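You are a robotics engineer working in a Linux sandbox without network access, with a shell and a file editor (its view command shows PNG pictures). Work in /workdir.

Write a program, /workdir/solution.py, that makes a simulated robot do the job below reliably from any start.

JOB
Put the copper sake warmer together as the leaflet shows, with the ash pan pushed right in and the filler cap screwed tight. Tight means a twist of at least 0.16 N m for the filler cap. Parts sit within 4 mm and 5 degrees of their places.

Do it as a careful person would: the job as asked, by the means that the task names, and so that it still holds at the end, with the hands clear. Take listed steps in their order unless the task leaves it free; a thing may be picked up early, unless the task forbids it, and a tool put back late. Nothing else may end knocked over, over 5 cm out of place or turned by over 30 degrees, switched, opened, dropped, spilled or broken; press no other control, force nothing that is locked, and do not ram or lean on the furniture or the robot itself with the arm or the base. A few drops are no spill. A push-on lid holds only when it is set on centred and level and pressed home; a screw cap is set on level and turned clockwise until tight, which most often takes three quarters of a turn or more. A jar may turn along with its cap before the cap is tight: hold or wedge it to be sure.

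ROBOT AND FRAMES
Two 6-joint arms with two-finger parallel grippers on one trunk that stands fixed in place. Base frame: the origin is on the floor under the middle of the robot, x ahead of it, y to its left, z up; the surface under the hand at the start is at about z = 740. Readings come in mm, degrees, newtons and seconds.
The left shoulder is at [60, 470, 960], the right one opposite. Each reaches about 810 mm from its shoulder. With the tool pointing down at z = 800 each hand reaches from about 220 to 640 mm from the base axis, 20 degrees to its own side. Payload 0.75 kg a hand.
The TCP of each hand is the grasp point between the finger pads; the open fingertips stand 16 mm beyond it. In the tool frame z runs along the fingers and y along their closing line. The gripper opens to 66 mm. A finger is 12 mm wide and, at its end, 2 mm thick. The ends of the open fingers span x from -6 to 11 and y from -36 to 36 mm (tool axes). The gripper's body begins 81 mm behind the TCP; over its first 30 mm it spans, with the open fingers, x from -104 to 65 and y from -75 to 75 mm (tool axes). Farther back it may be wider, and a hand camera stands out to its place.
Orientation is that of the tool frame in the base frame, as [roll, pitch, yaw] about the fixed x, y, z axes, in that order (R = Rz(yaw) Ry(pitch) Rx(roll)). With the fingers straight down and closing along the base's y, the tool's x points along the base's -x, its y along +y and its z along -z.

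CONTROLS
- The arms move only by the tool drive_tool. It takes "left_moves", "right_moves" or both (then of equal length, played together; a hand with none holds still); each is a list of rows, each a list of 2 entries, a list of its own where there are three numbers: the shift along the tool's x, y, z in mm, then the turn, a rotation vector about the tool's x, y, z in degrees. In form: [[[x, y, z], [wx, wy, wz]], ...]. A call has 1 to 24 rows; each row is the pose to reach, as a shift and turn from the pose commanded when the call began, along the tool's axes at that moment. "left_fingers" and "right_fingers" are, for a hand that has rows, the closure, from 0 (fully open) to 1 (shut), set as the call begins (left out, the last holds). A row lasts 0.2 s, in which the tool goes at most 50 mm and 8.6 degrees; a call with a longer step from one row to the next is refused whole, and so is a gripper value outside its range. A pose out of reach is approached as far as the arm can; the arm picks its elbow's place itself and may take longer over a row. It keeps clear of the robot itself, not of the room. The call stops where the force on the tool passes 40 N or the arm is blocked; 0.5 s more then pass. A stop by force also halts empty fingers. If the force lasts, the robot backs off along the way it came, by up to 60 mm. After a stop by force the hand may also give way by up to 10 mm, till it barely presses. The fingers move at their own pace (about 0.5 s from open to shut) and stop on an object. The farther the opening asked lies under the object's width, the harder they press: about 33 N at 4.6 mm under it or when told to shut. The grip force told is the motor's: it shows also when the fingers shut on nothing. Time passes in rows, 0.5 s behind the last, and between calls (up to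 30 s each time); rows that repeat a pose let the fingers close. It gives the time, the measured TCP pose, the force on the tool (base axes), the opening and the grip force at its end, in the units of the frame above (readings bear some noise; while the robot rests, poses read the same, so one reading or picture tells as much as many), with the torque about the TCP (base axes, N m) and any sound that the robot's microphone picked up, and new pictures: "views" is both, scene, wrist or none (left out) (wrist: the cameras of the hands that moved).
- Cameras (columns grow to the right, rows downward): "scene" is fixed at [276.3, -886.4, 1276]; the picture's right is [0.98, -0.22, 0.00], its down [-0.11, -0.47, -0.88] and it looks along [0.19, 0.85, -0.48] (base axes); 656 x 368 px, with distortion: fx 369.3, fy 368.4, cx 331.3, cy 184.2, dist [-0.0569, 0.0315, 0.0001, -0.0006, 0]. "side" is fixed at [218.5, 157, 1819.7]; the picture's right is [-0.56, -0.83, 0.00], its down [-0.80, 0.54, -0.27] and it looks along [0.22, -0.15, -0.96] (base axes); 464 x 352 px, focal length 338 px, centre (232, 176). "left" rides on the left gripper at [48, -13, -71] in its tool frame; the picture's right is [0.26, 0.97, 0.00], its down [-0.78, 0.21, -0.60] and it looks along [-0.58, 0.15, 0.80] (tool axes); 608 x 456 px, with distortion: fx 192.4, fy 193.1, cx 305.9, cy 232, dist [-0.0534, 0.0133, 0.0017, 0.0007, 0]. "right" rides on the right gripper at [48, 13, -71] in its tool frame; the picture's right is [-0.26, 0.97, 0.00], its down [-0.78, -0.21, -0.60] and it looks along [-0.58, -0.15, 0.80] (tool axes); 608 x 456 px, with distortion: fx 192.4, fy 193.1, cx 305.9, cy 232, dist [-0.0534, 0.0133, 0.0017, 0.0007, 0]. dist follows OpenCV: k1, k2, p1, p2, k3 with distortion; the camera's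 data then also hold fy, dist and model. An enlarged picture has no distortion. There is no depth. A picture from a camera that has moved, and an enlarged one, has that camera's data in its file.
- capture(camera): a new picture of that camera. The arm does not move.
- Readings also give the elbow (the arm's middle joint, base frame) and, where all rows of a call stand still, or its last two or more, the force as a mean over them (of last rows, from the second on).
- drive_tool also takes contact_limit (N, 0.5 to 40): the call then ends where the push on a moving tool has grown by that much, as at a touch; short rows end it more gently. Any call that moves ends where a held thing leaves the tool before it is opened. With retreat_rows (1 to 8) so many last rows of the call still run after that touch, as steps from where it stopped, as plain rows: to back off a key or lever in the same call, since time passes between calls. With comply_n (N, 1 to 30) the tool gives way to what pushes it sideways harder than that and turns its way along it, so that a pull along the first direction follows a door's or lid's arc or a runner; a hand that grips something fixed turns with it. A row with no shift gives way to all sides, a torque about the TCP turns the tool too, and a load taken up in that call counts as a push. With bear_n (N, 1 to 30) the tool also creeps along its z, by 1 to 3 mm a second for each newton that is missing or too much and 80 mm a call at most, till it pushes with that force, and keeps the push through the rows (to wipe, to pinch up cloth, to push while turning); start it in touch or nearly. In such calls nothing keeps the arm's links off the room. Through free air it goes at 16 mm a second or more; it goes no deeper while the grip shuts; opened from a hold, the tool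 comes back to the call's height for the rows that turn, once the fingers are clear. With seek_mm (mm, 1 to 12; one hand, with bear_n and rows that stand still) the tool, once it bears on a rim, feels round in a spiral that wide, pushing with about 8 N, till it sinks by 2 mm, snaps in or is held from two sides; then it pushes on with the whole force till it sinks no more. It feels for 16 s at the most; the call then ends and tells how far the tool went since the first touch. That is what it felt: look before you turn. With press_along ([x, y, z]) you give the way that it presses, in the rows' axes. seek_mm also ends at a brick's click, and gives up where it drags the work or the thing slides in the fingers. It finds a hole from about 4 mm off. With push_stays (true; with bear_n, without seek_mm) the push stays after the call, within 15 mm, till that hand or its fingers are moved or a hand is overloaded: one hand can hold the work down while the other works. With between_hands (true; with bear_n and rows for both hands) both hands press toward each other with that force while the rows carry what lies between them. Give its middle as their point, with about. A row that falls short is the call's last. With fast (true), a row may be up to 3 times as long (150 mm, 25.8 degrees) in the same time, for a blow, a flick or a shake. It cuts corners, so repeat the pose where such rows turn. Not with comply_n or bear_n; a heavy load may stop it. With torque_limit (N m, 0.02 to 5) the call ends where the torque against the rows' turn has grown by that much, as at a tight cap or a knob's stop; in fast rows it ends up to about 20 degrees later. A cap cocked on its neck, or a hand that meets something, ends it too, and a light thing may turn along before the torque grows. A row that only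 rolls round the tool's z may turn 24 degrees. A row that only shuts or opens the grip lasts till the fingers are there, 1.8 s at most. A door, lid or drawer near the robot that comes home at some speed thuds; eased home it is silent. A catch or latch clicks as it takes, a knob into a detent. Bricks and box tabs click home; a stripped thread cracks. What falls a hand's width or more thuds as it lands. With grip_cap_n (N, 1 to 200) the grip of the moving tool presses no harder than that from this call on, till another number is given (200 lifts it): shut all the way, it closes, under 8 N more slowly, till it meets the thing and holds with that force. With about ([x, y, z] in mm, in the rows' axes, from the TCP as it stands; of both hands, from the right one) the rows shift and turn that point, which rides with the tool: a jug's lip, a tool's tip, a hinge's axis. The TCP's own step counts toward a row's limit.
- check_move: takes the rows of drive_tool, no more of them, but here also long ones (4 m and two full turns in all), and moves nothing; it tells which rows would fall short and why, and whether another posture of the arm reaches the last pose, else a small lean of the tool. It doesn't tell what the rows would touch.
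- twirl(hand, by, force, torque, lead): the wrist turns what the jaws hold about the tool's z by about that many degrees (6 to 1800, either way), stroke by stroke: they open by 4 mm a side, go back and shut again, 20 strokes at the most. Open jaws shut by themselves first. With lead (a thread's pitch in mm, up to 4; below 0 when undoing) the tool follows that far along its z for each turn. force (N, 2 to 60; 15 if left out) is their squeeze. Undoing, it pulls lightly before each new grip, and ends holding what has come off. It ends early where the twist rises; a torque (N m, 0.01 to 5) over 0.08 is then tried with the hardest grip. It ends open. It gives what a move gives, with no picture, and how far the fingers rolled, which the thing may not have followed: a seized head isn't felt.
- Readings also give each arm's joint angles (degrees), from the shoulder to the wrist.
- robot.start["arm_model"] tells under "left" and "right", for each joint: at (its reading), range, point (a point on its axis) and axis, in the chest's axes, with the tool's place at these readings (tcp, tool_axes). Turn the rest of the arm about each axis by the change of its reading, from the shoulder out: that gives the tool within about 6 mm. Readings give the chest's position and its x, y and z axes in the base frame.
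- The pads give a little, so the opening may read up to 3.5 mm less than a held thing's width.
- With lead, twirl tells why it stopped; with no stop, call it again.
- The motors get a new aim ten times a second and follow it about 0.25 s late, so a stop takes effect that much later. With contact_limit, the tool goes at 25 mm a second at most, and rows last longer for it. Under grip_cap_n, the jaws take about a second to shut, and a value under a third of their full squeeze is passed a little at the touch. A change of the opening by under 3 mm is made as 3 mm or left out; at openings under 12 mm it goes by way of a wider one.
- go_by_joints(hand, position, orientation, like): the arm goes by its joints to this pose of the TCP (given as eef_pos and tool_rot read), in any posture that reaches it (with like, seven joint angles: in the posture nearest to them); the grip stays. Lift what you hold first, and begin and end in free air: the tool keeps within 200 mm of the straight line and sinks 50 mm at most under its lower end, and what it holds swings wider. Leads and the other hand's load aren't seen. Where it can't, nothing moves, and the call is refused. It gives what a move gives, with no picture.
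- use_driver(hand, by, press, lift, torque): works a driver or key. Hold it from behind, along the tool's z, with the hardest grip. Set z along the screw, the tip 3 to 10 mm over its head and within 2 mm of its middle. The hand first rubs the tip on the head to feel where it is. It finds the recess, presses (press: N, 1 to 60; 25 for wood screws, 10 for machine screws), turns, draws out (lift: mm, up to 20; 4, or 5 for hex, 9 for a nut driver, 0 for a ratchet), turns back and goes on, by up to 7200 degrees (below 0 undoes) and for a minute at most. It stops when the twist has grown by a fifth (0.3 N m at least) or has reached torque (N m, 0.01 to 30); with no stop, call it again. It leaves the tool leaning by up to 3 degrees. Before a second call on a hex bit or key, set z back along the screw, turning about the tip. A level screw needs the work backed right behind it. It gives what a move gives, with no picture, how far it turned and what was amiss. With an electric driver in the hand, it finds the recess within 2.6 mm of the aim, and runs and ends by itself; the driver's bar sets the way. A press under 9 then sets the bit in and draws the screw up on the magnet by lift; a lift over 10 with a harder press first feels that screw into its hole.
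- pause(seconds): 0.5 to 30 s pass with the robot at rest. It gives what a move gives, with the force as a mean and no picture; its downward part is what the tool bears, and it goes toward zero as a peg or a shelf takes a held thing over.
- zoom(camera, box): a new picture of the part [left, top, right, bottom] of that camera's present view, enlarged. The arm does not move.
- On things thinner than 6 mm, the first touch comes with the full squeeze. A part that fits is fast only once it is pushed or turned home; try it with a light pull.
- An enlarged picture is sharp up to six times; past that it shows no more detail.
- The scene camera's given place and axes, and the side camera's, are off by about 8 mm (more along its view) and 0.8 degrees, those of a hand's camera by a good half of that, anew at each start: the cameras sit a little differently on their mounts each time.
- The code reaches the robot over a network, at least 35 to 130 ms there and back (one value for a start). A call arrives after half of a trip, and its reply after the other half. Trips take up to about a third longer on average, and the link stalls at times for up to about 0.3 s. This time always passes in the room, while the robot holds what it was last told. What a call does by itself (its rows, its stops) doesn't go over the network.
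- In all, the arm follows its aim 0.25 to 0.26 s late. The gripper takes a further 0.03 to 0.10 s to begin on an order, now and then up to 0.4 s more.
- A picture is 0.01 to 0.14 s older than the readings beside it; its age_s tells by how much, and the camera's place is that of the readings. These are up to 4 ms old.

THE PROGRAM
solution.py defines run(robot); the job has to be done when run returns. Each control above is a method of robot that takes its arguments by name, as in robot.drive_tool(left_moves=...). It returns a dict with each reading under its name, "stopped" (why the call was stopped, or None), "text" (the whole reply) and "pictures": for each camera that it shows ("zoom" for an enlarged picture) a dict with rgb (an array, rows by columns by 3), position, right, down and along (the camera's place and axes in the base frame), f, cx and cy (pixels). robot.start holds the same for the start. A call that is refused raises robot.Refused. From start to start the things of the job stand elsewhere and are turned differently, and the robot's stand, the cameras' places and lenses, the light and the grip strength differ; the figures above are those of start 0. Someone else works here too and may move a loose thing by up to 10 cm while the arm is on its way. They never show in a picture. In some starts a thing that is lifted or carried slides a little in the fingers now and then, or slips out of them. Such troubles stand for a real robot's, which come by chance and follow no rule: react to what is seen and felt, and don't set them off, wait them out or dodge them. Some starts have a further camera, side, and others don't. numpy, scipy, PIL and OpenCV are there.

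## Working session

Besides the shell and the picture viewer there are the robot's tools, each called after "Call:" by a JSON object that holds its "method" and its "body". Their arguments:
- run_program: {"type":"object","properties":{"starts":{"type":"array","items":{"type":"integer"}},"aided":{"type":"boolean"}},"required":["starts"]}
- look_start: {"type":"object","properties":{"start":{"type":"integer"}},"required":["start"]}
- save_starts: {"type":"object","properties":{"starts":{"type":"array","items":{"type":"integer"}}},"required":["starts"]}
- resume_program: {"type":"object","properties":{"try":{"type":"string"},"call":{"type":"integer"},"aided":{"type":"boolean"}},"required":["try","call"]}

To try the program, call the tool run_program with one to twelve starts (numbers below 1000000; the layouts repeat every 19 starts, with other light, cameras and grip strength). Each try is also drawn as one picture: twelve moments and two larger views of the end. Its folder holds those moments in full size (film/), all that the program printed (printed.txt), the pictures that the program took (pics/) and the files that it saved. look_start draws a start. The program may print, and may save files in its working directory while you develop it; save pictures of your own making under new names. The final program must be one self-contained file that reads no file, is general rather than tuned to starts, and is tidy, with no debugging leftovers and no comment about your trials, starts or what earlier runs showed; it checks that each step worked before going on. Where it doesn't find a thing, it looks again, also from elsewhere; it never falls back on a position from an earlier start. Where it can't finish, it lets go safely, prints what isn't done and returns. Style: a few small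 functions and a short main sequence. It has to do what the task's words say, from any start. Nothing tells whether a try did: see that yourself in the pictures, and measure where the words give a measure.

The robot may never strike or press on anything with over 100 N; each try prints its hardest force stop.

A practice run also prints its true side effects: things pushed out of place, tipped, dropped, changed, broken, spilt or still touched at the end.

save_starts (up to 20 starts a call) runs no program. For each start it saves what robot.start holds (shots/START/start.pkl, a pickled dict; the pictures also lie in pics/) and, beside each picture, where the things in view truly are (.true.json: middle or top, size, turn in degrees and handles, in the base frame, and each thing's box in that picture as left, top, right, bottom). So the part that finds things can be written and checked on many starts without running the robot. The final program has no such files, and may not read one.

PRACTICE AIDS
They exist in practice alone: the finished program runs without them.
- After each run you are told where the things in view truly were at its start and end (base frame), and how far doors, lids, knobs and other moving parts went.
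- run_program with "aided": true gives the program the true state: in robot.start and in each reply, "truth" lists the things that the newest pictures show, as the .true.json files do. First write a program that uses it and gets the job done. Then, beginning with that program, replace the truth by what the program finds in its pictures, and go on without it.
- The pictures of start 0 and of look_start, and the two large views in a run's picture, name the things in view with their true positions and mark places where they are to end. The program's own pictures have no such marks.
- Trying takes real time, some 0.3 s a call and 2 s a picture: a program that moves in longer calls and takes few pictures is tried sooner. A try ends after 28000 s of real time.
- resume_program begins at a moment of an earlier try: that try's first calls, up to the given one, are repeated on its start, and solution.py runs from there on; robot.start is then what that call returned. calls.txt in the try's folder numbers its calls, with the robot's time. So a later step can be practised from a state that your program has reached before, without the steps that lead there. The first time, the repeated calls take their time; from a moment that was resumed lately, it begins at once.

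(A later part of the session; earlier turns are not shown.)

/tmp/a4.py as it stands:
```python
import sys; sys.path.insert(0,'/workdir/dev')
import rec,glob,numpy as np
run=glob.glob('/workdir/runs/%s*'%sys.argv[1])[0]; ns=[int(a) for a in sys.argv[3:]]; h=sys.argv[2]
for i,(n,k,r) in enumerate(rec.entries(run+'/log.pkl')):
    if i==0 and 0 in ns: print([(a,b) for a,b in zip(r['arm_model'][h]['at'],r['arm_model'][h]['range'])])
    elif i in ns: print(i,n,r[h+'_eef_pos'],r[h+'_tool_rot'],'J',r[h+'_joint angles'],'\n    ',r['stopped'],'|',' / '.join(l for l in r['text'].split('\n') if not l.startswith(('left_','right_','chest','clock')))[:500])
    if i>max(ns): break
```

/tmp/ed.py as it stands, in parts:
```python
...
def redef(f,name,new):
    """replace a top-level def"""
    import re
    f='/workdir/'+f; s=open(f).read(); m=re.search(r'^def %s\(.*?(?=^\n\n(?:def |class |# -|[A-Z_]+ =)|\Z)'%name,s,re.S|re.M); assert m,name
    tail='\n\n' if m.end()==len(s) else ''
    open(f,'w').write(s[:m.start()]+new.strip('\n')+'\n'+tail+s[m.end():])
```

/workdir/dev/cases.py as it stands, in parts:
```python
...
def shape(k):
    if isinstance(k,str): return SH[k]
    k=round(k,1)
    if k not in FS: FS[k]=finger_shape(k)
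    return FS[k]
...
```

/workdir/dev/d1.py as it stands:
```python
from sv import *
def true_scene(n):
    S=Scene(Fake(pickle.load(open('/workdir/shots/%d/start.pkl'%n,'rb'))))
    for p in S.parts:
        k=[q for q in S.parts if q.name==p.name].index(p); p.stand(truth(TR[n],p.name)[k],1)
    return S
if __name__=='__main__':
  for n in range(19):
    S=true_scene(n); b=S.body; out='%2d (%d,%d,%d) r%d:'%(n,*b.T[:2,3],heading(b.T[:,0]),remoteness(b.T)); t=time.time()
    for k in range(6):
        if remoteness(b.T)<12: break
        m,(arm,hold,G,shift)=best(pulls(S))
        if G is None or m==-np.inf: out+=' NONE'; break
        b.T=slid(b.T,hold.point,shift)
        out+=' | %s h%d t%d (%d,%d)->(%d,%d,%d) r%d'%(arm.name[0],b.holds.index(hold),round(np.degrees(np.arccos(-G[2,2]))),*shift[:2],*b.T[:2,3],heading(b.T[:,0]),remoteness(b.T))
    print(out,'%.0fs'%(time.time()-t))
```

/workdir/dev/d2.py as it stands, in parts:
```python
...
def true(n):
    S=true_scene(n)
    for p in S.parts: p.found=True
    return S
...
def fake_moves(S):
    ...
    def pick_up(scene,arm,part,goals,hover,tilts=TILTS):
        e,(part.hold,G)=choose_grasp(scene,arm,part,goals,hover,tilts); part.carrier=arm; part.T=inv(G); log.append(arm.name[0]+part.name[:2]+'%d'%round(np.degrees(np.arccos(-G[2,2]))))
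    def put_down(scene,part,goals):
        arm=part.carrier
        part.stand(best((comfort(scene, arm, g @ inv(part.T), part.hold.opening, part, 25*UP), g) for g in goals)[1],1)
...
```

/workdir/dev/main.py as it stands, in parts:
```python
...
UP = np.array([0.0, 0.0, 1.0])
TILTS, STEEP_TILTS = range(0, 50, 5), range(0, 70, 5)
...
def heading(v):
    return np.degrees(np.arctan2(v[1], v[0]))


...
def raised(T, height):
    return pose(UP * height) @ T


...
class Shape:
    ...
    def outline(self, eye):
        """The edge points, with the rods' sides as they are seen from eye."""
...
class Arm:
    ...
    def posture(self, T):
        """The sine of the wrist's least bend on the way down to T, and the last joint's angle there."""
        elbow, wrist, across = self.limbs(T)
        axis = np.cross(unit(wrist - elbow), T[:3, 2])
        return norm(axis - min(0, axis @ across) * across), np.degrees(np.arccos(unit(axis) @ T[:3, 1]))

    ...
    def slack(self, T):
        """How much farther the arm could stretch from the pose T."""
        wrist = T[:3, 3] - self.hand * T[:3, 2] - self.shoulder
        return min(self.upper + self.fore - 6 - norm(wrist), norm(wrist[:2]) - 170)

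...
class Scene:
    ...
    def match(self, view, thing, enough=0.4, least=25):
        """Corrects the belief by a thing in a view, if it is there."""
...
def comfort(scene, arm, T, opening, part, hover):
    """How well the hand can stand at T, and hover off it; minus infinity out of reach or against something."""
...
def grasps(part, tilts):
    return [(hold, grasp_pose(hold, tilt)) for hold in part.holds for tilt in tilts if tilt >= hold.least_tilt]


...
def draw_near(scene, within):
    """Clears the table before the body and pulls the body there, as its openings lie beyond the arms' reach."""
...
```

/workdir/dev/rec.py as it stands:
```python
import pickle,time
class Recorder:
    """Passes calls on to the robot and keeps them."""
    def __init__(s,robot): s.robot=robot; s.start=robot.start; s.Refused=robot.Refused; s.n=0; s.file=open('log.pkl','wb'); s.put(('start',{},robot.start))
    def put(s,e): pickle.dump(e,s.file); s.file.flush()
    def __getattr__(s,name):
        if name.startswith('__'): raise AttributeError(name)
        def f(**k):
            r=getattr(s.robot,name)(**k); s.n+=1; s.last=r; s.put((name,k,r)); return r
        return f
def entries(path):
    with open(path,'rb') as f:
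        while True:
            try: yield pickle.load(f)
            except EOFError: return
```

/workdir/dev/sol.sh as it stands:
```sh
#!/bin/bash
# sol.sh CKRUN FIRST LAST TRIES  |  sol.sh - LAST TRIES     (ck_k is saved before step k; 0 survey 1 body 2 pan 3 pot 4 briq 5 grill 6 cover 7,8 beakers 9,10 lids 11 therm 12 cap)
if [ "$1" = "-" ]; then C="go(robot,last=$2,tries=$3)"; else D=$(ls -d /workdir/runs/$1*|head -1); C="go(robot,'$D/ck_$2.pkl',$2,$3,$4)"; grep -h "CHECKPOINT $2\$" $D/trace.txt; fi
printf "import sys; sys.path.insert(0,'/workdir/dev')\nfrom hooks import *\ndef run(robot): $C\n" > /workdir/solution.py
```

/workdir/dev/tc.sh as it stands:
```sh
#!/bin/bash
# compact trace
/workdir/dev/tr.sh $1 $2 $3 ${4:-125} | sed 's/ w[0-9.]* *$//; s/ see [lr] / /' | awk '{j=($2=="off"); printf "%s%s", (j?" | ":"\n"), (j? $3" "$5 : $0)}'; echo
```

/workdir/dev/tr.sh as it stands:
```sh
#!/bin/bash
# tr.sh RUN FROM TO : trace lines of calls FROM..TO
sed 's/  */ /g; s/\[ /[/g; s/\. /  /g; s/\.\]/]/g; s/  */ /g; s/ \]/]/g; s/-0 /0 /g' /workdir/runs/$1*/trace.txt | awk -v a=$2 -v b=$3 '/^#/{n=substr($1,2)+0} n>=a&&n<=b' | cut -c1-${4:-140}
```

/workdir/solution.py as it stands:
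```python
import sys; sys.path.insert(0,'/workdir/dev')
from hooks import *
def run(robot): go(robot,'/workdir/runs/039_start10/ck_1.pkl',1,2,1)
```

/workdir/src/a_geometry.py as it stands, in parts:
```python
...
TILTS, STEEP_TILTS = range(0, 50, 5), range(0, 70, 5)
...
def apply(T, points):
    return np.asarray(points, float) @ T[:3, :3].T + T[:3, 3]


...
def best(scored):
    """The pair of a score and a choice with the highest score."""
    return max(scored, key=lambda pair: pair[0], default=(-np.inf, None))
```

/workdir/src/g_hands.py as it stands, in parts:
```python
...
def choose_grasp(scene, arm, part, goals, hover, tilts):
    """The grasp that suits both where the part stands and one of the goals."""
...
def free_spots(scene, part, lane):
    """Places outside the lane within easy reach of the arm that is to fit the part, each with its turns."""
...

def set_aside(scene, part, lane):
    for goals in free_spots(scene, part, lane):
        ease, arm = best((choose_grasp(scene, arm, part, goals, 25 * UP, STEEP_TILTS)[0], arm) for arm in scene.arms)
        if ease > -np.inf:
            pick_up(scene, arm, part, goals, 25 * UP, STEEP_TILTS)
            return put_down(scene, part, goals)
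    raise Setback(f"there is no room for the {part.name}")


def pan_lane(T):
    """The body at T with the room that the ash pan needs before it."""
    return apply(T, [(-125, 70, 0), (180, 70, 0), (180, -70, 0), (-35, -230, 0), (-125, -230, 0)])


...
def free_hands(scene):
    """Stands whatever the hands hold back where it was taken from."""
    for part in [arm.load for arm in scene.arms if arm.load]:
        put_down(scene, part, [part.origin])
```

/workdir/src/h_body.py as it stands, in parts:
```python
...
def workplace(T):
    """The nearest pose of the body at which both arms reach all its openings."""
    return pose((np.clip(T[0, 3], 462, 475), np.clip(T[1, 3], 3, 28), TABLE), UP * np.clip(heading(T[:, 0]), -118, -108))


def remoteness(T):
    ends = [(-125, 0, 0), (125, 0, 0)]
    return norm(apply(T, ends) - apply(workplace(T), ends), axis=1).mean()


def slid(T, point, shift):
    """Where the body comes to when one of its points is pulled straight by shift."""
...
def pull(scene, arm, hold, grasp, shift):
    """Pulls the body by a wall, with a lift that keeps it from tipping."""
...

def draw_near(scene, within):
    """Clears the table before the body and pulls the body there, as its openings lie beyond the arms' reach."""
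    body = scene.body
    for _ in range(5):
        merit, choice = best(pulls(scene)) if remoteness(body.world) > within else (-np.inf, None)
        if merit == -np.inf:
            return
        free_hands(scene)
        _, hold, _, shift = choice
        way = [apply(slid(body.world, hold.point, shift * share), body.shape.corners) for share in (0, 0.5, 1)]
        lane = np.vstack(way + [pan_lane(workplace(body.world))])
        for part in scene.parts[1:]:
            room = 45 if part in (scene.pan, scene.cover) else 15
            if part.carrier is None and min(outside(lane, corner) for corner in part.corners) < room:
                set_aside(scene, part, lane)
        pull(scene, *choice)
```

```bash
cd /workdir/dev; cat > /tmp/a7.py <<'E'
import sys; sys.path.insert(0,'/workdir/dev')
from d2 import *
S=true(9); log=fake_moves(S)
try: M.draw_near(S,12)
except Setback as e: print(e,log)
for p in S.parts: print(p.name,p.T[:2,3].round(),round(heading(p.T[:,0])),end='; ')
P=S.grill; A=S.left
import main
for h,G in grasps(P,STEEP_TILTS):
  for t in P.turns:
    T=P.T@t@G
    if A.slack(T)>0: print(h.point,h.heading,round(np.degrees(np.arccos(-G[2,2]))),'slack',round(A.slack(T)),round(A.slack(raised(T,45))),np.round(A.posture(T),2),round(comfort(S,A,T,h.opening,P,45*UP),1))
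E
python3 /tmp/a7.py | head -30
```

```text
there is no room for the grill ['las5']
body [570. -13.] -89; bath cover [ 504. -390.] -94; ash pan [460. 440.] -75; grill [643. 192.] -3; fire pot [544. 289.] -88; beaker [ 630. -258.] -92; beaker [ 643. -327.] -97; beaker lid [368. -43.] -89; beaker lid [ 453. -188.] -101; briquette [418. 310.] -64; thermometer [629. 354.] -90; filler cap [421.  61.] -90; (0, -30, 60) 90 55 slack 0 1 [ 0.98 97.27] -inf
(-22, -50.1, 31) -15 50 slack 105 108 [  0.22 102.96] -inf
(-22, -50.1, 31) -15 55 slack 114 118 [  0.24 133.1 ] -inf
(-22, -50.1, 31) -15 60 slack 121 127 [  0.25 148.92] -inf
(-22, -50.1, 31) -15 65 slack 126 134 [  0.27 157.33] -inf
(-22, -50.1, 31) 15 50 slack 58 60 [ 0.69 97.37] -inf
(-22, -50.1, 31) 15 55 slack 63 66 [  0.7  106.46] -inf
(-22, -50.1, 31) 15 60 slack 66 71 [  0.72 114.67] -inf
(-22, -50.1, 31) 15 65 slack 68 75 [  0.76 121.73] -inf
(-22, 50.1, 31) 15 50 slack 114 117 [  0.55 110.43] -inf
(-22, 50.1, 31) 15 55 slack 120 124 [  0.58 122.04] -inf
(-22, 50.1, 31) 15 60 slack 125 130 [  0.63 131.45] -inf
(-22, 50.1, 31) 15 65 slack 127 135 [  0.66 138.8 ] -inf
(-22, 50.1, 31) -15 50 slack 149 152 [  0.07 158.9 ] -inf
(-22, 50.1, 31) -15 55 slack 158 162 [  0.08 169.01] -inf
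(-22, 50.1, 31) -15 60 slack 165 171 [  0.08 172.75] -inf
(-22, 50.1, 31) -15 65 slack 170 178 [  0.09 174.66] -inf
(-22, 50.1, 31) -45 50 slack 128 131 [  0.44 113.93] -inf
(-22, 50.1, 31) -45 55 slack 135 139 [  0.48 128.46] -inf
(-22, 50.1, 31) -45 60 slack 141 147 [  0.51 139.13] -inf
(-22, 50.1, 31) -45 65 slack 144 152 [  0.54 146.75] -inf
(-22, 50.1, 31) -75 50 slack 62 65 [  0.82 106.98] -inf
(-22, 50.1, 31) -75 55 slack 64 68 [  0.84 112.79] -inf
(-22, 50.1, 31) -75 60 slack 65 70 [  0.86 117.97] -10.7
(-22, 50.1, 31) -75 65 slack 65 71 [  0.89 122.48] -inf
```

```bash
cd /workdir/dev; cat > _e.py <<'E'
from ed import *
redef('src/a_geometry.py','outside','''
def outside(outline, points):
    """How far the nearest of some points lies outside the convex outline of others, seen from above."""
    hull = cv2.convexHull(outline[:, :2].astype(np.float32))
    return -max(cv2.pointPolygonTest(hull, point[:2], True) for point in np.atleast_2d(points).astype(float).tolist())
''')
redef('src/g_hands.py','set_aside','''
def set_aside(scene, part, lane):
    """Moves a part to a free spot outside the lane, if a hand can take it."""
    for goals in free_spots(scene, part, lane):
        ease, arm = best((choose_grasp(scene, arm, part, goals, 25 * UP, STEEP_TILTS)[0], arm) for arm in scene.arms)
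        if ease > -np.inf:
            pick_up(scene, arm, part, goals, 25 * UP, STEEP_TILTS)
            return put_down(scene, part, goals)
''')
redef('src/h_body.py','pulls','''
def swept(body, hold, shift):
    """The table that a pull and the ash pan after it need."""
    way = [apply(slid(body.world, hold.point, shift * share), body.shape.corners) for share in (0, 0.5, 1)]
    return np.vstack(way + [pan_lane(workplace(body.world))])


def in_the_way(scene, lane):
    """The loose parts in a lane. The wide, low ones need more room for the hand that is to take them."""
    return [part for part in scene.parts[1:] if part.carrier is None and not part.foot
            and outside(lane, part.corners) < (45 if part in (scene.pan, scene.cover) else 12)]


def pulls(scene):
    """Ways to take the body by a wall and pull it, each with its merit."""
    body = scene.body
    for arm, hold, share, aside in itertools.product(scene.arms, body.holds, (1.1, 1, 0.7, 0.4), (-30, 0, 30)):
        shift = share * (apply(workplace(body.world), hold.point) - apply(body.world, hold.point)) + [0, aside, 0]
        end = slid(body.world, hold.point, shift)
        ease, grasp = best((sum(comfort(scene, arm, T @ G, hold.opening, body, 35 * UP) for T in (body.world, end)), G)
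                           for G in (grasp_pose(hold, tilt) for tilt in TILTS))
        clutter = sum(part.height for part in in_the_way(scene, swept(body, hold, shift)))
        yield 3 * ease - remoteness(end) - 0.2 * clutter, (arm, hold, grasp, shift)
''')
redef('src/h_body.py','draw_near','''
def draw_near(scene, within):
    """Clears the table before the body and pulls the body there, as its openings lie beyond the arms' reach."""
    for _ in range(5):
        merit, choice = best(pulls(scene)) if remoteness(scene.body.world) > within else (-np.inf, None)
        if merit == -np.inf:
            return
        free_hands(scene)
        arm, hold, grasp, shift = choice
        lane = swept(scene.body, hold, shift)
        for part in in_the_way(scene, lane):
            set_aside(scene, part, lane)
        pull(scene, arm, hold, grasp, shift)
''')
E
python3 _e.py; (python3 d2.py 0 1 2 3 4 5 6 7 8 9 > /tmp/o1 2>&1 &  python3 d2.py 10 11 12 13 14 15 16 17 18 > /tmp/o2 2>&1; wait; cat /tmp/o1 /tmp/o2 | sed 's/\*\*\**//; s/ fi:.\/t[0-9]* br:[^ ]*//')
```

```text
0 (464,11,-107) las5,lgr15,rbe10,rbe15,rfi15,R3 as:9/t20 gr:1/t15* ba:5/t15 be:4/t30 be:2/t20 be:5/t25 be:2/t15 th:7/t35 fi:6/t0
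1 (473,25,-119) las5,rbe10,rfi15,R1 as:9/t20 gr:7/t35* ba:4/t15 be:4/t30 be:2/t20 be:5/t30 be:2/t15 th:6/t25 fi:5/t0
2 (465,5,-109) las5,rbe10,rbe10,lbr10,rfi15,R3,lgr50 as:9/t20 ASIDE gr:2/t15* ba:5/t15 be:4/t30 be:2/t20 be:5/t25 be:2/t15 th:7/t35 fi:6/t0
3 (470,24,-104) las0,lbe15,rbe15,rfi30,L0,R1,rba15,L0,lgr50 as:10/t25 ASIDE gr:2/t15* ba:4/t20 be:4/t35 be:2/t25 be:5/t30 be:2/t15 th:8/t30 fi:5/t0
4 (477,17,-119) las5,rbe15,rfi10,R3,lgr50 as:9/t20 ASIDE gr:3/t15* ba:5/t15 be:4/t30 be:2/t20 be:5/t30 be:2/t15 th:6/t30 fi:5/t0
5 (467,16,-115) las5,rbe15,rbe10,rbe10,rfi20,R1 as:9/t20 gr:5/t20* ba:4/t15 be:4/t30 be:2/t20 be:4/t25 be:3/t15 th:7/t30 fi:5/t0
6 (475,29,-110) las5,rbe10,lbr10,rfi15,R3 as:9/t20 gr:5/t35* ba:5/t20 be:5/t35 be:2/t20 be:5/t30 be:3/t15 th:6/t30 fi:6/t0
7 (468,7,-120) las5,rbe10,rbe15,rfi30,R1,L0,lgr50 as:9/t25 ASIDE gr:2/t15* ba:4/t15 be:4/t30 be:1/t15 be:4/t20 be:2/t15 th:6/t30 fi:5/t0
8 (453,7,-117) las15,lgr50,rfi15,R2 as:7/t20 gr:2/t15* ba:4/t15 be:3/t25 be:1/t15 be:3/t20 be:2/t15 th:6/t30 fi:9/t0
9 (475,32,-108) las5,rbe10,rbe15,rfi20,R3,lgr50 as:8/t20 ASIDE gr:3/t15* ba:5/t20 be:6/t35 be:2/t25 be:5/t30 be:2/t15 th:7/t30 fi:6/t0
10 (467,25,-106) rba15,las5,lbe15,rbe15,rfi25,L5,rba10,L0 as:9/t20 gr:4/t15* ba:4/t15 be:6/t40 be:2/t20 be:5/t30 be:2/t15 th:7/t30 fi:5/t0
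11 (462,3,-114) las10,rbe15,rbe15,rfi10,R3,lgr50 as:9/t20 ASIDE gr:2/t15* ba:4/t15 be:4/t30 be:1/t15 be:4/t20 be:2/t15 th:7/t30 fi:7/t0
12 (481,22,-119) las5,rbe10,rfi10,R1,lgr50 as:9/t20 ASIDE gr:3/t15* ba:5/t20 be:4/t35 be:2/t20 be:5/t30 be:2/t15 th:6/t30 fi:5/t0
13 (459,27,-104) las5,lbe15,rbe10,rfi35,L5,lgr50 as:9/t20 ASIDE gr:1/t15* ba:5/t15 be:4/t30 be:3/t35 be:5/t25 be:3/t15 th:7/t30 fi:5/t0
14 (475,28,-111) las5,rbe10,rbe15,rfi15,R3 as:9/t25 gr:8/t40* ba:5/t20 be:5/t30 be:3/t30 be:5/t30 be:2/t15 th:6/t30 fi:6/t0
15 (465,26,-115) las5,rbe15,rfi10,R3,lgr50 as:9/t25 ASIDE gr:2/t15* ba:5/t15 be:5/t40 be:2/t20 be:5/t25 be:2/t15 th:6/t25 fi:5/t0
16 (471,2,-116) las5,rbe15,rbe10,rfi15,R1,lgr50 as:9/t25 ASIDE gr:2/t15* ba:4/t15 be:4/t30 be:2/t25 be:4/t20 be:2/t15 th:7/t30 fi:7/t0
17 (475,28,-111) las5,rbe10,rbe15,rfi15,R3,lgr50 as:9/t20 ASIDE gr:2/t15* ba:5/t20 be:5/t35 be:2/t20 be:5/t30 be:2/t15 th:6/t30 fi:6/t0
18 (474,33,-107) las5,rbe10,rbe10,rfi15,R3 as:10/t25 gr:8/t35* ba:5/t20 be:5/t35 be:2/t25 be:5/t30 be:3/t15 th:7/t30 fi:5/t0
```

```bash
cd /workdir; cat > dev/sum.sh <<'E'
#!/bin/bash
# sum.sh RUNPREFIX : short account of each try
for d in /workdir/runs/$1*; do echo "== $(basename $d)"; sed 's/  */ /g; s/\[ /[/g; s/\. /  /g; s/\.\]/]/g; s/  */ /g; s/ \]/]/g; s/-0 /0 /g' $d/trace.txt | awk '
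/ LEFT /{sub(/LEFT /,""); printf "%s; ",$0; next}
/SETBACK|GAVE UP|SOUND|Error/{print "\n !! " substr($0,1,170); next}
/STOP|SHORT/{s=$0; sub(/miss.*w[0-9]/,"",s); print "\n  ! " substr(s,1,150)}
/ line_up /{lu[$3$4]++}
/ mv l .* f[0-9]/{match($0,/ f[0-9]+/); f=substr($0,RSTART+2,RLENGTH-2)+0; if(pan)pf=f}
/slide_in/{pan=1} /DONE the ash pan/{pan=0}
END{printf "\n pan force %s; entries:",pf; for(k in lu) if(lu[k]>1+(k~/beaker/)) printf " %s=%d",k,lu[k]; print ""}'; done
E
chmod +x dev/sum.sh; dev/sol.sh - 99 3
```

```text
(no output)
```

Call:
{"method": "run_program", "body": {"starts": [11,12,13]}}

```text
start 11: the program ran to its end; ended at 998 s after 665 calls; force stops 0; side effects: none; picture: runs/042_start11/film.png
truly, at the start (base frame, mm): copper warmer body middle [604.0, -87.0, 809.0], turned -88.0 degrees; ash pan middle [407.0, 101.0, 755.0], turned -57.0 degrees; iron fire pot middle [557.0, 296.0, 778.0], turned -68.0 degrees; charcoal briquette middle [540.0, 177.0, 763.0], turned -58.0 degrees; snack grill middle [706.0, 211.0, 772.0], turned -25.0 degrees; bath cover middle [426.0, -351.0, 757.0], turned -87.0 degrees; tin beaker middle [658.0, -325.0, 798.0], turned -107.0 degrees; beaker lid middle [388.0, -132.0, 754.0], turned -101.0 degrees; tin beaker middle [623.0, -432.0, 798.0], turned -54.0 degrees; beaker lid middle [475.0, -140.0, 754.0], turned -66.0 degrees; sake thermometer middle [629.0, 354.0, 786.0], turned -90.0 degrees; filler cap middle [404.0, -35.0, 749.0], turned -118.0 degrees
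truly, at the end (base frame, mm): copper warmer body middle [457.0, -13.0, 809.0], turned -116.0 degrees; ash pan middle [460.0, 96.0, 769.0], turned -116.0 degrees; iron fire pot middle [501.0, 77.0, 844.0], turned -94.0 degrees; charcoal briquette middle [502.0, 77.0, 875.0], turned -25.0 degrees; snack grill middle [501.0, 76.0, 882.0], turned -116.0 degrees; bath cover middle [447.0, -35.0, 876.0], turned -116.0 degrees; tin beaker middle [453.0, -75.0, 842.0], turned -74.0 degrees; beaker lid middle [454.0, -75.0, 907.0], turned -97.0 degrees; tin beaker middle [484.0, -15.0, 842.0], turned -5.0 degrees; beaker lid middle [483.0, -16.0, 907.0], turned -90.0 degrees; sake thermometer middle [398.0, -52.0, 841.0], turned -118.0 degrees; filler cap middle [396.0, -137.0, 876.0], turned -114.0 degrees
#333 the fingers missed the grill
#351 the fingers missed the grill

start 12: the program ran to its end; ended at 1017 s after 674 calls; force stops 0; side effects: none; picture: runs/042_start12/film.png
truly, at the start (base frame, mm): copper warmer body middle [572.0, -37.0, 809.0], turned -85.0 degrees; ash pan middle [476.0, 184.0, 755.0], turned -97.0 degrees; iron fire pot middle [515.0, 319.0, 778.0], turned -81.0 degrees; charcoal briquette middle [347.0, 243.0, 763.0], turned -99.0 degrees; snack grill middle [729.0, 125.0, 772.0], turned 2.0 degrees; bath cover middle [449.0, -355.0, 757.0], turned -94.0 degrees; tin beaker middle [646.0, -295.0, 798.0], turned -91.0 degrees; beaker lid middle [412.0, -146.0, 754.0], turned -85.0 degrees; tin beaker middle [627.0, -449.0, 798.0], turned -109.0 degrees; beaker lid middle [373.0, -225.0, 754.0], turned -97.0 degrees; sake thermometer middle [629.0, 354.0, 786.0], turned -90.0 degrees; filler cap middle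 [394.0, -65.0, 749.0], turned -84.0 degrees
truly, at the end (base frame, mm): copper warmer body middle [463.0, 0.0, 809.0], turned -118.0 degrees; ash pan middle [471.0, 109.0, 768.0], turned -118.0 degrees; iron fire pot middle [509.0, 88.0, 844.0], turned -110.0 degrees; charcoal briquette middle [509.0, 88.0, 875.0], turned -98.0 degrees; snack grill middle [511.0, 88.0, 882.0], turned -118.0 degrees; bath cover middle [452.0, -21.0, 876.0], turned -119.0 degrees; tin beaker middle [458.0, -62.0, 842.0], turned -58.0 degrees; beaker lid middle [459.0, -62.0, 907.0], turned -82.0 degrees; tin beaker middle [490.0, -5.0, 842.0], turned -59.0 degrees; beaker lid middle [490.0, -4.0, 907.0], turned -141.0 degrees; sake thermometer middle [403.0, -36.0, 841.0], turned -121.0 degrees; filler cap middle [398.0, -121.0, 876.0], turned -74.0 degrees
#57 the beaker lid is not where it was
#236 the ash pan is not where it was

start 13: the program ran to its end; ended at 1025 s after 670 calls; force stops 0; side effects: none; picture: runs/042_start13/film.png
truly, at the start (base frame, mm): copper warmer body middle [600.0, 62.0, 809.0], turned -99.0 degrees; ash pan middle [407.0, 211.0, 755.0], turned -106.0 degrees; iron fire pot middle [551.0, 380.0, 778.0], turned -80.0 degrees; charcoal briquette middle [458.0, 393.0, 763.0], turned -109.0 degrees; snack grill middle [671.0, 320.0, 772.0], turned 5.0 degrees; bath cover middle [391.0, -273.0, 757.0], turned -107.0 degrees; tin beaker middle [529.0, -249.0, 798.0], turned -103.0 degrees; beaker lid middle [371.0, 26.0, 754.0], turned -91.0 degrees; tin beaker middle [675.0, -197.0, 798.0], turned -88.0 degrees; beaker lid middle [372.0, -61.0, 754.0], turned -97.0 degrees; sake thermometer middle [629.0, 454.0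, 786.0], turned -90.0 degrees; filler cap middle [429.0, 102.0, 749.0], turned -89.0 degrees
truly, at the end (base frame, mm): copper warmer body middle [463.0, -21.0, 809.0], turned -113.0 degrees; ash pan middle [460.0, 88.0, 768.0], turned -112.0 degrees; iron fire pot middle [500.0, 71.0, 844.0], turned -102.0 degrees; charcoal briquette middle [499.0, 71.0, 875.0], turned -132.0 degrees; snack grill middle [501.0, 71.0, 882.0], turned 67.0 degrees; bath cover middle [454.0, -44.0, 876.0], turned -113.0 degrees; tin beaker middle [489.0, -22.0, 842.0], turned -96.0 degrees; beaker lid middle [463.0, -85.0, 907.0], turned -128.0 degrees; tin beaker middle [463.0, -85.0, 842.0], turned -77.0 degrees; beaker lid middle [489.0, -22.0, 907.0], turned -130.0 degrees; sake thermometer middle [406.0, -64.0, 841.0], turned -112.0 degrees; filler cap middle [410.0, -148.0, 876.0], turned -33.0 degrees
#142 the body is not where it was
#377 the bath cover is not where it was
#595 the filler cap is not where it was
```

```bash
cd /workdir; dev/sum.sh 042
```

```text
== 042_start11

  ! #237 mv l [12 -7 1] 5.4 f10 SHORT the arm would meet the other arm

  ! #239 mv r [0 0 0] .4 f22 SHORT the arm would meet the other arm

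  ! #240 mv l [8 -5 1] 5.4 f14 SHORT the arm would meet the other arm

  ! #242 mv r [0 0 0] .4 f24 SHORT the arm would meet the other arm
#255 ash pan [0 -0.2 0.5 0 -1.5 0.1]; #294 fire pot [0.5 0.1 0.4 -0.1 0.5 -0]; #322 briquette [0.8 0.1 0.1 -0.1 -0.1 0]; 
 !! #333 SETBACK the fingers missed the grill

  ! #342 mv l [19 -27 -40] 4.4 SHORT the arm can't take that pose from this posture

 !! #351 SETBACK the fingers missed the grill
#410 grill [0.2 -0.2 0.7 0.1 -0.3 0.1]; #446 bath cover [-0.5 0.2 0.2 0 -0.2 -0.1]; #477 beaker [0.3 -0.1 0.3 0.1 0.3 0]; #504 beaker [-0.7 0.3 0 0.3 0.7 -0]; #531 beaker lid [-0.3 0.1 0.2 0.3 0 -0]; #558 beaker lid [0.1 -0.2 0.7 0.3 -0.4 -0]; #596 thermometer [0.4 0.9 -0.1 -0.1 0.5 0]; #663 filler cap [-0.9 0.5 -0.4 0.2 0.2 0]; 
 pan force 17; entries:
== 042_start12

 !! #57 SETBACK the beaker lid is not where it was

  ! #235 mv l [4 -3 1] 5.5 f11 SHORT the arm would meet the other arm

 !! #236 SETBACK the ash pan is not where it was
#283 ash pan [-0.1 0.1 -1.6 0.2 0 0]; #319 fire pot [-0.1 -0.4 0.1 0 0.5 0]; #348 briquette [-0.7 0 -0.1 0.4 -0.5 -0]; #406 grill [-0.2 -0.1 0.6 -0.3 0.4 -0.1]; #454 bath cover [-0.2 1.3 3 1.9 -0.1 0.1]; #485 beaker [0 -0.7 -0.2 0 0.9 -0]; #516 beaker [-0.5 0.1 -0.9 0.7 0.9 0]; #545 beaker lid [-0.1 0.1 0.7 0.1 0.1 -0]; #575 beaker lid [0 0.3 0.7 0.3 -0.3 -0]; #610 thermometer [-0.4 0.4 0.3 0 0.2 0]; #672 filler cap [-0.2 0.4 -0.7 0.1 0 -0]; 
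 pan force 11; entries: bathcover=3
== 042_start13

  ! #130 mv l [-75 -24 -2] .7 f10 STOP ped in row 10 (left hand): the arm was blocked; the commanded pose is now the measured one 

  ! #131 mv l [-106 -49 -3] .0 f10 STOP ped in row 10 (left hand): the arm was blocked; the commanded pose is now the measured one 

 !! #142 SETBACK the body is not where it was
#250 ash pan [0 -0.1 -1.4 -0.9 -0.6 -0]; #283 fire pot [-0.4 -1 0 0.1 0.5 -0]; #318 briquette [-0.7 0.5 -0.5 0.4 -0.2 -0]; #366 grill [0.5 0.5 0.2 0.3 -0.3 0]; 
  ! #377 mv r [0 0 60] .0 STOP w 5 (right hand): the held thing left the tool; the commanded pose is now the measured one 

 !! #377 SETBACK the bath cover is not where it was
#429 bath cover [0.4 -0.1 -0.2 -0.3 0 0.1]; #458 beaker [0.7 -0.2 0.4 0 0.2 0]; #485 beaker [-0.7 -1.5 0.2 -0.6 0.4 -0]; #518 beaker lid [-0.6 0.7 -1.1 0.4 -0.1 -0]; #546 beaker lid [-0.1 -0.2 0.1 1 -0.1 0]; #583 thermometer [-0.1 0.9 0.8 0.5 -0.1 0]; 
  ! #595 mv r [0 0 60] .0 STOP w 5 (right hand): the held thing left the tool; the commanded pose is now the measured one 

 !! #595 SETBACK the filler cap is not where it was
#668 filler cap [-0.4 0.5 -0.5 0.2 0.2 0]; 
 pan force 9; entries: bathcover=2
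```

View /workdir/runs/042_start13/film.png

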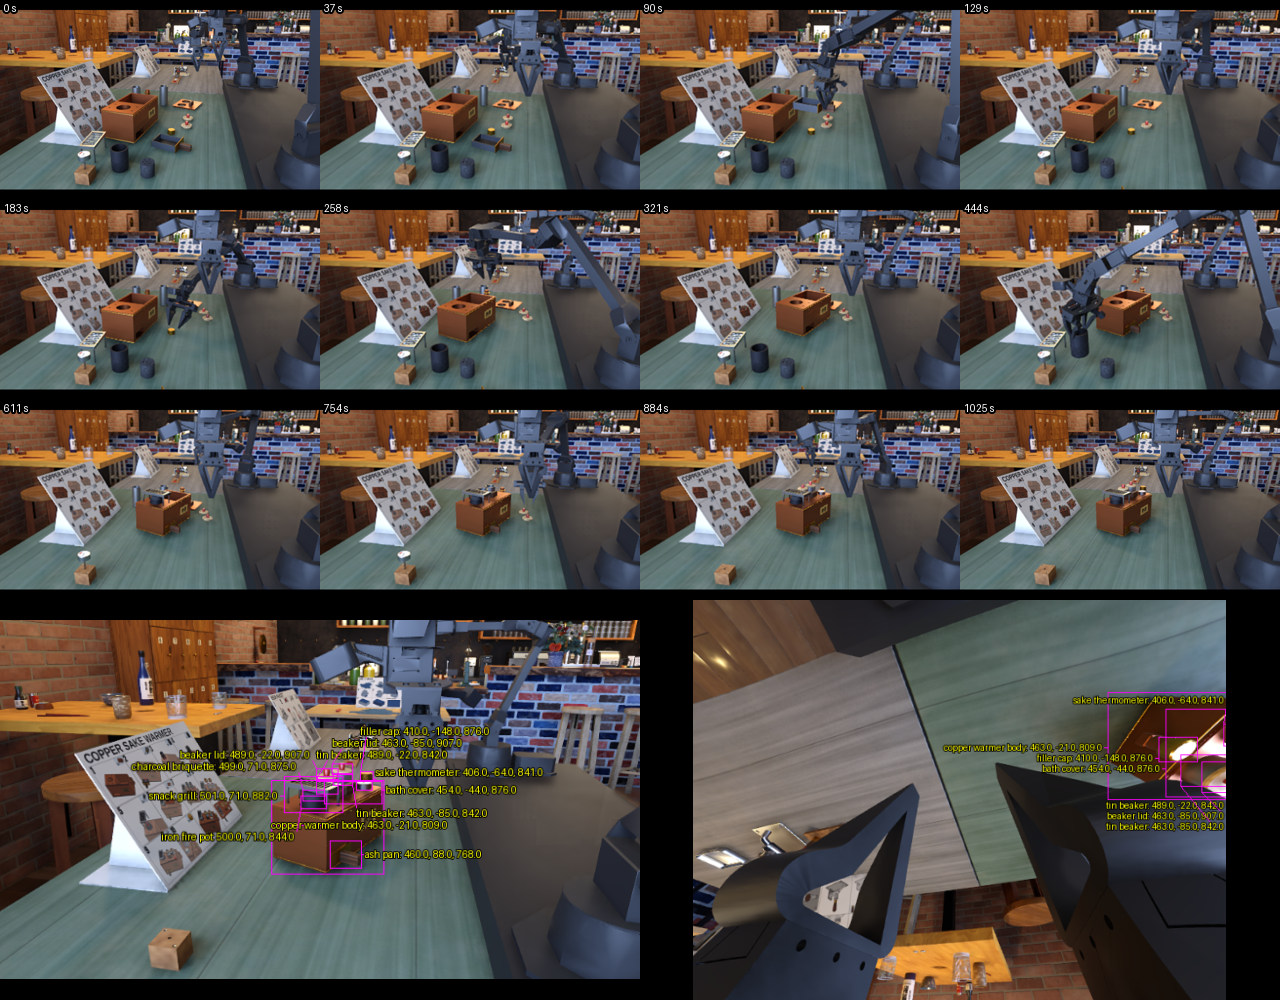

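```bash
cd /workdir; dev/tc.sh 042_start12 226 256 140 | grep -v "hidden\|fingers"; python3 /tmp/a4.py 042_start12 left 235; python3 /tmp/a4.py 042_start12 right 234 | head -1;  dev/tc.sh 042_start11 228 251 140 | grep "mv l\||"
```

```text
#226 mv l [13 -7 -0] miss [1.7 -1.8 -0.8 -1.2 0 0.1] F [-24 19 6] w15.5 f13 
#227 body 0.84 n111 [0.2 0.1 0.3 0 0.1 0]
#227 ash pan 0.83 n69 [-0.9 -0.4 0.2 0.4 0.1 0.2] | 1.6 37.4
#228 mv r [0 0 0] miss [-0.6 1 -0.1 -0.7 0.4 -0] F [2 -8 24] w7.9 f20 
#229 mv l [13 -7 1] miss [1.6 -0.5 -1.4 -1.1 0.1 0] F [-24 18 6] w15.5 f12 
#230 body 0.85 n104 [0.3 -0.3 -0.3 -0.1 0 0]
#230 ash pan 0.82 n45 [0.2 0.1 0.2 0.4 0.1 0.1] | 1.2 20.9
#231 mv r [0 0 0] miss [-0.5 0.8 0.2 -0.4 0.3 -0.1] F [-5 -14 23] w7.9 f19 
#232 mv l [13 -7 1] miss [0.5 -0.1 -0.8 -0.9 0.2 0.2] F [-25 20 6] w15.5 f11 
#233 body 0.85 n99 [0.3 0 0 -0.1 0 0]
#233 ash pan 0.80 n21 [-0.2 -0.2 0.1 0.1 0 0.1] | 1.6 5.8
#234 mv r [0 0 0] miss [-0.6 0.8 0 -0.5 0.4 0] F [-4 -14 23] w7.9 f19 
#235 mv l [4 -3 1] miss [-2.5 1.6 -1.3 -1.2 0 0.1] F [-27 20 11] w15.5 f11 SHORT the arm would meet the other arm
#236 body 0.81 n97 [0.2 -0.1 0.1 0 0.1 0]
#236 SETBACK the ash pan is not where it was
#236 recover
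#237 mv l [0 0 0] miss [0.2 0 0 -0.2 0.1 -0.1] F [-2 2 9]
#238 grip 50 -> 50.5
#239 mv l [-13 8 41] miss [0.2 7.6 -1.9 -0.3 0.5 1.2] F [9 -7 -8]
#240 mv r [0 0 0] miss [0 0.8 -0.3 0 0.1 -0.1] F [0 0 3]
#241 grip 50 -> 50.2
#242 mv r [-5 -9 43] miss [0.5 -1.2 -3.2 -0.6 0.1 -0.1] F [15 19 -4]
#242 draw_near
#242 slide_in
#243 mv r [0 0 116] miss [0.5 -0.3 0.6 0.1 0 -0.2] F [-14 -18 -6]
#244 mv r [-56 -253 35] miss [-0.4 -1.1 0.7 0.8 -0.1 0.3] F [9 8 1]
#245 mv r [-55 -251 34] miss [-3.6 -1.6 0.9 0.7 -0.2 0.1] F [1 1 -6]
#245 take left ash pan tilt25 hd90
#246 grip 34 -> 34.6
#247 mv l [0 0 162] miss [-4.9 -3.8 3.3 -0.3 -0.5 -1.1] F [1 0 -6]
#248 mv l [8 5 -3] miss [-1.1 -1.2 -2.3 0.4 0.2 -0.5] F [-6 8 -2]
#249 mv l [1 1 -133] miss [-0.9 0.2 -0.8 0.2 0 0.1] F [0 -1 4]
#250 ash pan 0.76 n203 [-0.9 0.1 0.8 0.4 1 -0.1]
#251 mv l [0 -1 -38] miss [1.2 -1.7 0.4 0.1 0.3 0.1] F [2 -2 4]
#252 ash pan 0.83 n155 [0 -0.2 0.3 -0.2 -0.2 -0]
#253 mv l [12 -6 -30] miss [0 -2.1 2.2 -0.1 -0.3 0.1] F [-5 5 4]
#254 mv l [0 2 -2] miss [-0.9 1.7 -2.1 -0.1 0.1 -0.1] F [0 -1 4]
#255 mv l [1 -2 2] miss [0.7 1.8 -0.8 0.2 0 -0.1] F [0 2 -2]
#256 grip 0 -> 15.5 | 2.4 3.2
#256 take right body tilt30 hd-180
235 drive_tool [431.9, 124.9, 774.7] [-180.0, 26.5, 150.1] J [45.5, 34.2, 0.0, 103.2, -22.4, 18.3, 35.4] 
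     None | left hand out of reach, approached as far as the arm can: row 3 (row 3: the arm would meet the other arm; short by 3.0 mm and 1.0 degrees) / left joints allow a turn about the tool's z of: [40.0, -140.0]
234 drive_tool [419.1, 32.3, 823.8] [176.7, 15.2, -119.0] J [52.7, 53.5, 0.0, 50.9, 6.2, 61.2, -11.1] 
#228 mv l [13 -6 1] miss [0.5 0 -2.3 -0.7 0.7 -0] F [-21 15 3] w15.3 f10 
#229 ash pan 0.84 n235 [-0.2 0 0.5 0.7 0.5 0.4] | 1.4 54.7
#231 mv l [12 -6 2] miss [2.6 0 -1.2 -0.5 0.3 0] F [-20 15 4] w15.3 f10 
#232 ash pan 0.86 n190 [0.4 -0.1 0.1 -0.4 0.2 -0.3] | 2.0 38.0
#234 mv l [12 -7 1] miss [0.3 -0.5 -1.4 -1 0.3 0.1] F [-22 17 7] w15.4 f9 
#235 ash pan 0.88 n148 [-1.1 -0.3 0.6 0.1 0.6 0.3] | 2.8 23.5
#237 mv l [12 -7 1] miss [-4.1 3.1 -0.8 -1.3 0.1 0.1] F [-22 17 8] w15.4 f10 SHORT the arm would meet the other arm
#238 ash pan 0.88 n121 [-0.1 -0.7 0.3 -0.4 0.3 0.1] | 3.2 14.7
#240 mv l [8 -5 1] miss [-2.6 3.4 0.7 -2.7 -0.3 0.3] F [-21 15 4] w15.4 f14 SHORT the arm would meet the other arm
#241 ash pan 0.83 n107 [-0.2 -0.7 -1 -1.7 0 -0.5] | 4.0 9.4
#243 mv l [4 -4 0] miss [0.6 2.6 0.6 -3.8 -0.7 0.3] F [-21 13 1] w15.4 f16 
#244 ash pan 0.79 n83 [0.1 -1.2 -0.8 -1.6 0.2 -0.2] | 4.4 4.5
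#246 mv l [5 -5 0] miss [-0.3 3.3 -0.5 -4.7 -0.8 -0.1] F [-20 12 -2] w15.4 f17 
#247 ash pan 0.87 n51 [0.9 -0.5 0.5 -0.7 0.3 0.2] | 4.9 0.1
#248 mv l [0 0 0] miss [-2 0.7 0.1 -3.1 -0.9 -0.3] F [17 -16 -8]
```

```bash
cd /workdir; python3 /tmp/a4.py 042_start12 right 202 204 205 206 208 210 212 214 222 | grep drive| cut -c1-70; dev/tc.sh 042_start11 322 372 140 | grep -v "hidden\|fingers 0"
```

```text
#322 body 0.85 n126 [0 0.2 0.3 0 0 -0]
#322 fire pot 0.78 n54 [-0.1 0.1 0 0 0.1 0]
#322 briquette 0.86 n79 [0.8 0.1 0.1 -0.1 -0.2 0]
#322 LEFT briquette [0.8 0.1 0.1 -0.1 -0.1 0]
#322 DONE the briquette
#322 CHECKPOINT 5
#322 seat grill body
#322 set_aside grill
#322 take left grill tilt50 hd-195
#323 grip 24 -> 23.6
#324 mv l [0 0 33] miss [-0.1 0.8 1 0 -0.3 0.2] F [3 -2 -7]
#325 mv l [140 112 -1] miss [0.2 0.5 -0.1 -0.5 0.2 -0.1] F [-10 4 1]
#326 mv l [0 0 -137] miss [-1.1 -1.1 -1.5 -0.2 0 -0] F [0 1 4]
#327 grill 0.78 n418 [0.8 -0.2 0.9 -0.1 -0.2 -0.2]
#328 mv l [2 2 -37] miss [0.9 -3.7 2.6 -0.1 -0.4 -0.5] F [-8 3 5]
#329 grill 0.80 n170 [0.3 -0.4 0.3 -0.1 0 0.2]
#330 mv l [0 5 -3] miss [-0.6 0.6 -2.2 0 0.2 0.2] F [0 0 2]
#331 grill 0.77 n175 [0.1 -0.1 0.1 -0.1 0 0.2]
#332 mv l [23 -18 -22] miss [0.4 0.6 0.3 0.1 0.1 0.1] F [-10 4 7]
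#333 grip 0 -> 0.0
#333 SETBACK the fingers missed the grill
#333 recover
#334 mv l [0 0 0] miss [-0.2 -0.3 -0.5 0.1 0.1 -0.3] F [-10 3 6]
#335 grip 50 -> 49.5
#336 mv l [-20 18 32] miss [0.3 -0.3 0.7 -0.5 -0.1 0] F [13 -5 -9]
#336 draw_near
#336 seat grill body
#336 set_aside grill
#336 take left grill tilt50 hd-195
#337 grip 24 -> 24.4
#338 mv l [0 0 164] miss [0.3 0.9 0.7 0.3 -0.1 0] F [2 -1 -6]
#339 mv l [-2 1 -1] miss [-0.5 1.3 -0.7 -0.1 0.1 -0.2] F [17 -6 -1]
#340 mv l [1 -1 -136] miss [0 -1.4 0.6 -0.3 -0.1 0.2] F [1 1 3]
#341 grill 0.26/0.74 n424 [-12.8 3.4 0.7 -0.1 0 17.4]
#342 mv l [19 -27 -40] miss [-8.9 14.1 9 1.2 1.6 -5.2] F [-10 4 6] w24.4 SHORT the arm can't take that pose from this posture
#343 grill 0.81 n181 [-0.1 -2 -0.2 -0.2 -0.1 0.3]
#344 mv l [10 -12 -10] miss [2.6 1.1 2.1 0.2 -0.3 0.5] F [-5 5 6]
#345 grill 0.78 n183 [-0.2 1.4 1.3 0.1 0 -0.3]
#346 mv l [-2 -1 -2] miss [-2.1 1 -4.4 0.6 0.4 -0.2] F [2 -3 -2]
#347 grill 0.78 n177 [0 -0.1 0.5 0 0 0.1]
#348 mv l [28 -11 -19] miss [-2.4 -2.9 -0.2 0 0.3 -0.5] F [-9 8 6]
#349 mv l [2 3 0] miss [1.6 -0.7 1 0 -0.4 0] F [-4 3 6]
#350 mv l [-2 1 -1] miss [-0.2 0 -1.3 -0.1 0.4 0] F [9 -8 -10]
#351 grip 0 -> 0.0
#351 SETBACK the fingers missed the grill
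#351 recover
#352 mv l [0 0 0] miss [0.5 -1 1.7 -0.1 0.1 -0.1] F [-2 1 -4]
#353 grip 50 -> 49.8
#354 mv l [-24 11 33] miss [1.3 3.1 -0.5 0.3 -0.3 0.8] F [10 -9 -10]
#354 draw_near
#354 seat grill body
#354 set_aside grill
#354 take left grill tilt50 hd-195
#355 grip 24 -> 23.8
#356 mv l [0 0 166] miss [-1.9 -1.9 2 -0.2 0 -0.8] F [2 -2 -6]
#357 mv l [0 1 -2] miss [0.6 3.3 -1 0.2 0 0.5] F [1 0 4]
#358 mv l [-1 -3 -136] miss [0 -0.1 0.3 0 0.3 0.2] F [0 0 5]
#359 grill 0.79 n424 [-9 -0.7 1.2 0 0.1 3.7]
#360 mv l [12 -4 -38] miss [1.5 -1.2 1.8 0.2 -0.4 -0.2] F [-6 6 6]
#361 grill 0.73 n176 [0.2 0.5 0.5 0 -0.1 -0.3]
#362 mv l [-1 2 -2] miss [-1.5 -1.4 -1.7 -0.1 0.2 -0.2] F [9 -9 -11]
#363 grill 0.77 n149 [0 -0.2 0.2 0 0 0.1]
#364 mv l [2 2 1] miss [1.4 0.4 1.6 -0.3 -0.5 0.3] F [-1 1 3]
#365 grill 0.77 n178 [0.2 -0.1 0.1 0 0 0.1]
#366 mv l [25 -9 -26] miss [-0.3 -0.8 -0.9 0 0.4 0] F [-11 8 6]
#367 grip 0 -> 4.6
#368 mv l [0 0 60] miss [-1.3 0.7 -4.6 0.2 0.5 0.1] F [4 -1 -9]
#369 grill 0.63 n130 [-3 1.8 -0.4 0.9 -0.2 1.3]
#369 carry grill
#370 mv l [0 0 122] miss [-1.7 -0.2 0.4 -0.1 0.1 -0.3] F [4 -3 -9]
#371 mv l [-206 144 -0] miss [-0.6 0.5 2.6 -0.4 -0.3 -0.1] F [9 -1 -6]
#372 mv l [1 -1 -157] miss [4.6 -1.5 2.5 -0.4 -0.5 0.1] F [-8 1 4]Traceback (most recent call last):
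  File "/tmp/a4.py", line 6, in <module>
    elif i in ns: print(i,n,r[h+'_eef_pos'],r[h+'_tool_rot'],'J',r[h+'_joint angles'],'\n    ',r['stopped'],'|',' / '.join(l for l in r['text'].split('\n') if not l.startswith(('left_','right_','chest','clock')))[:500])
                            ~^^^^^^^^^^^^^^
KeyError: 'right_eef_pos'
```

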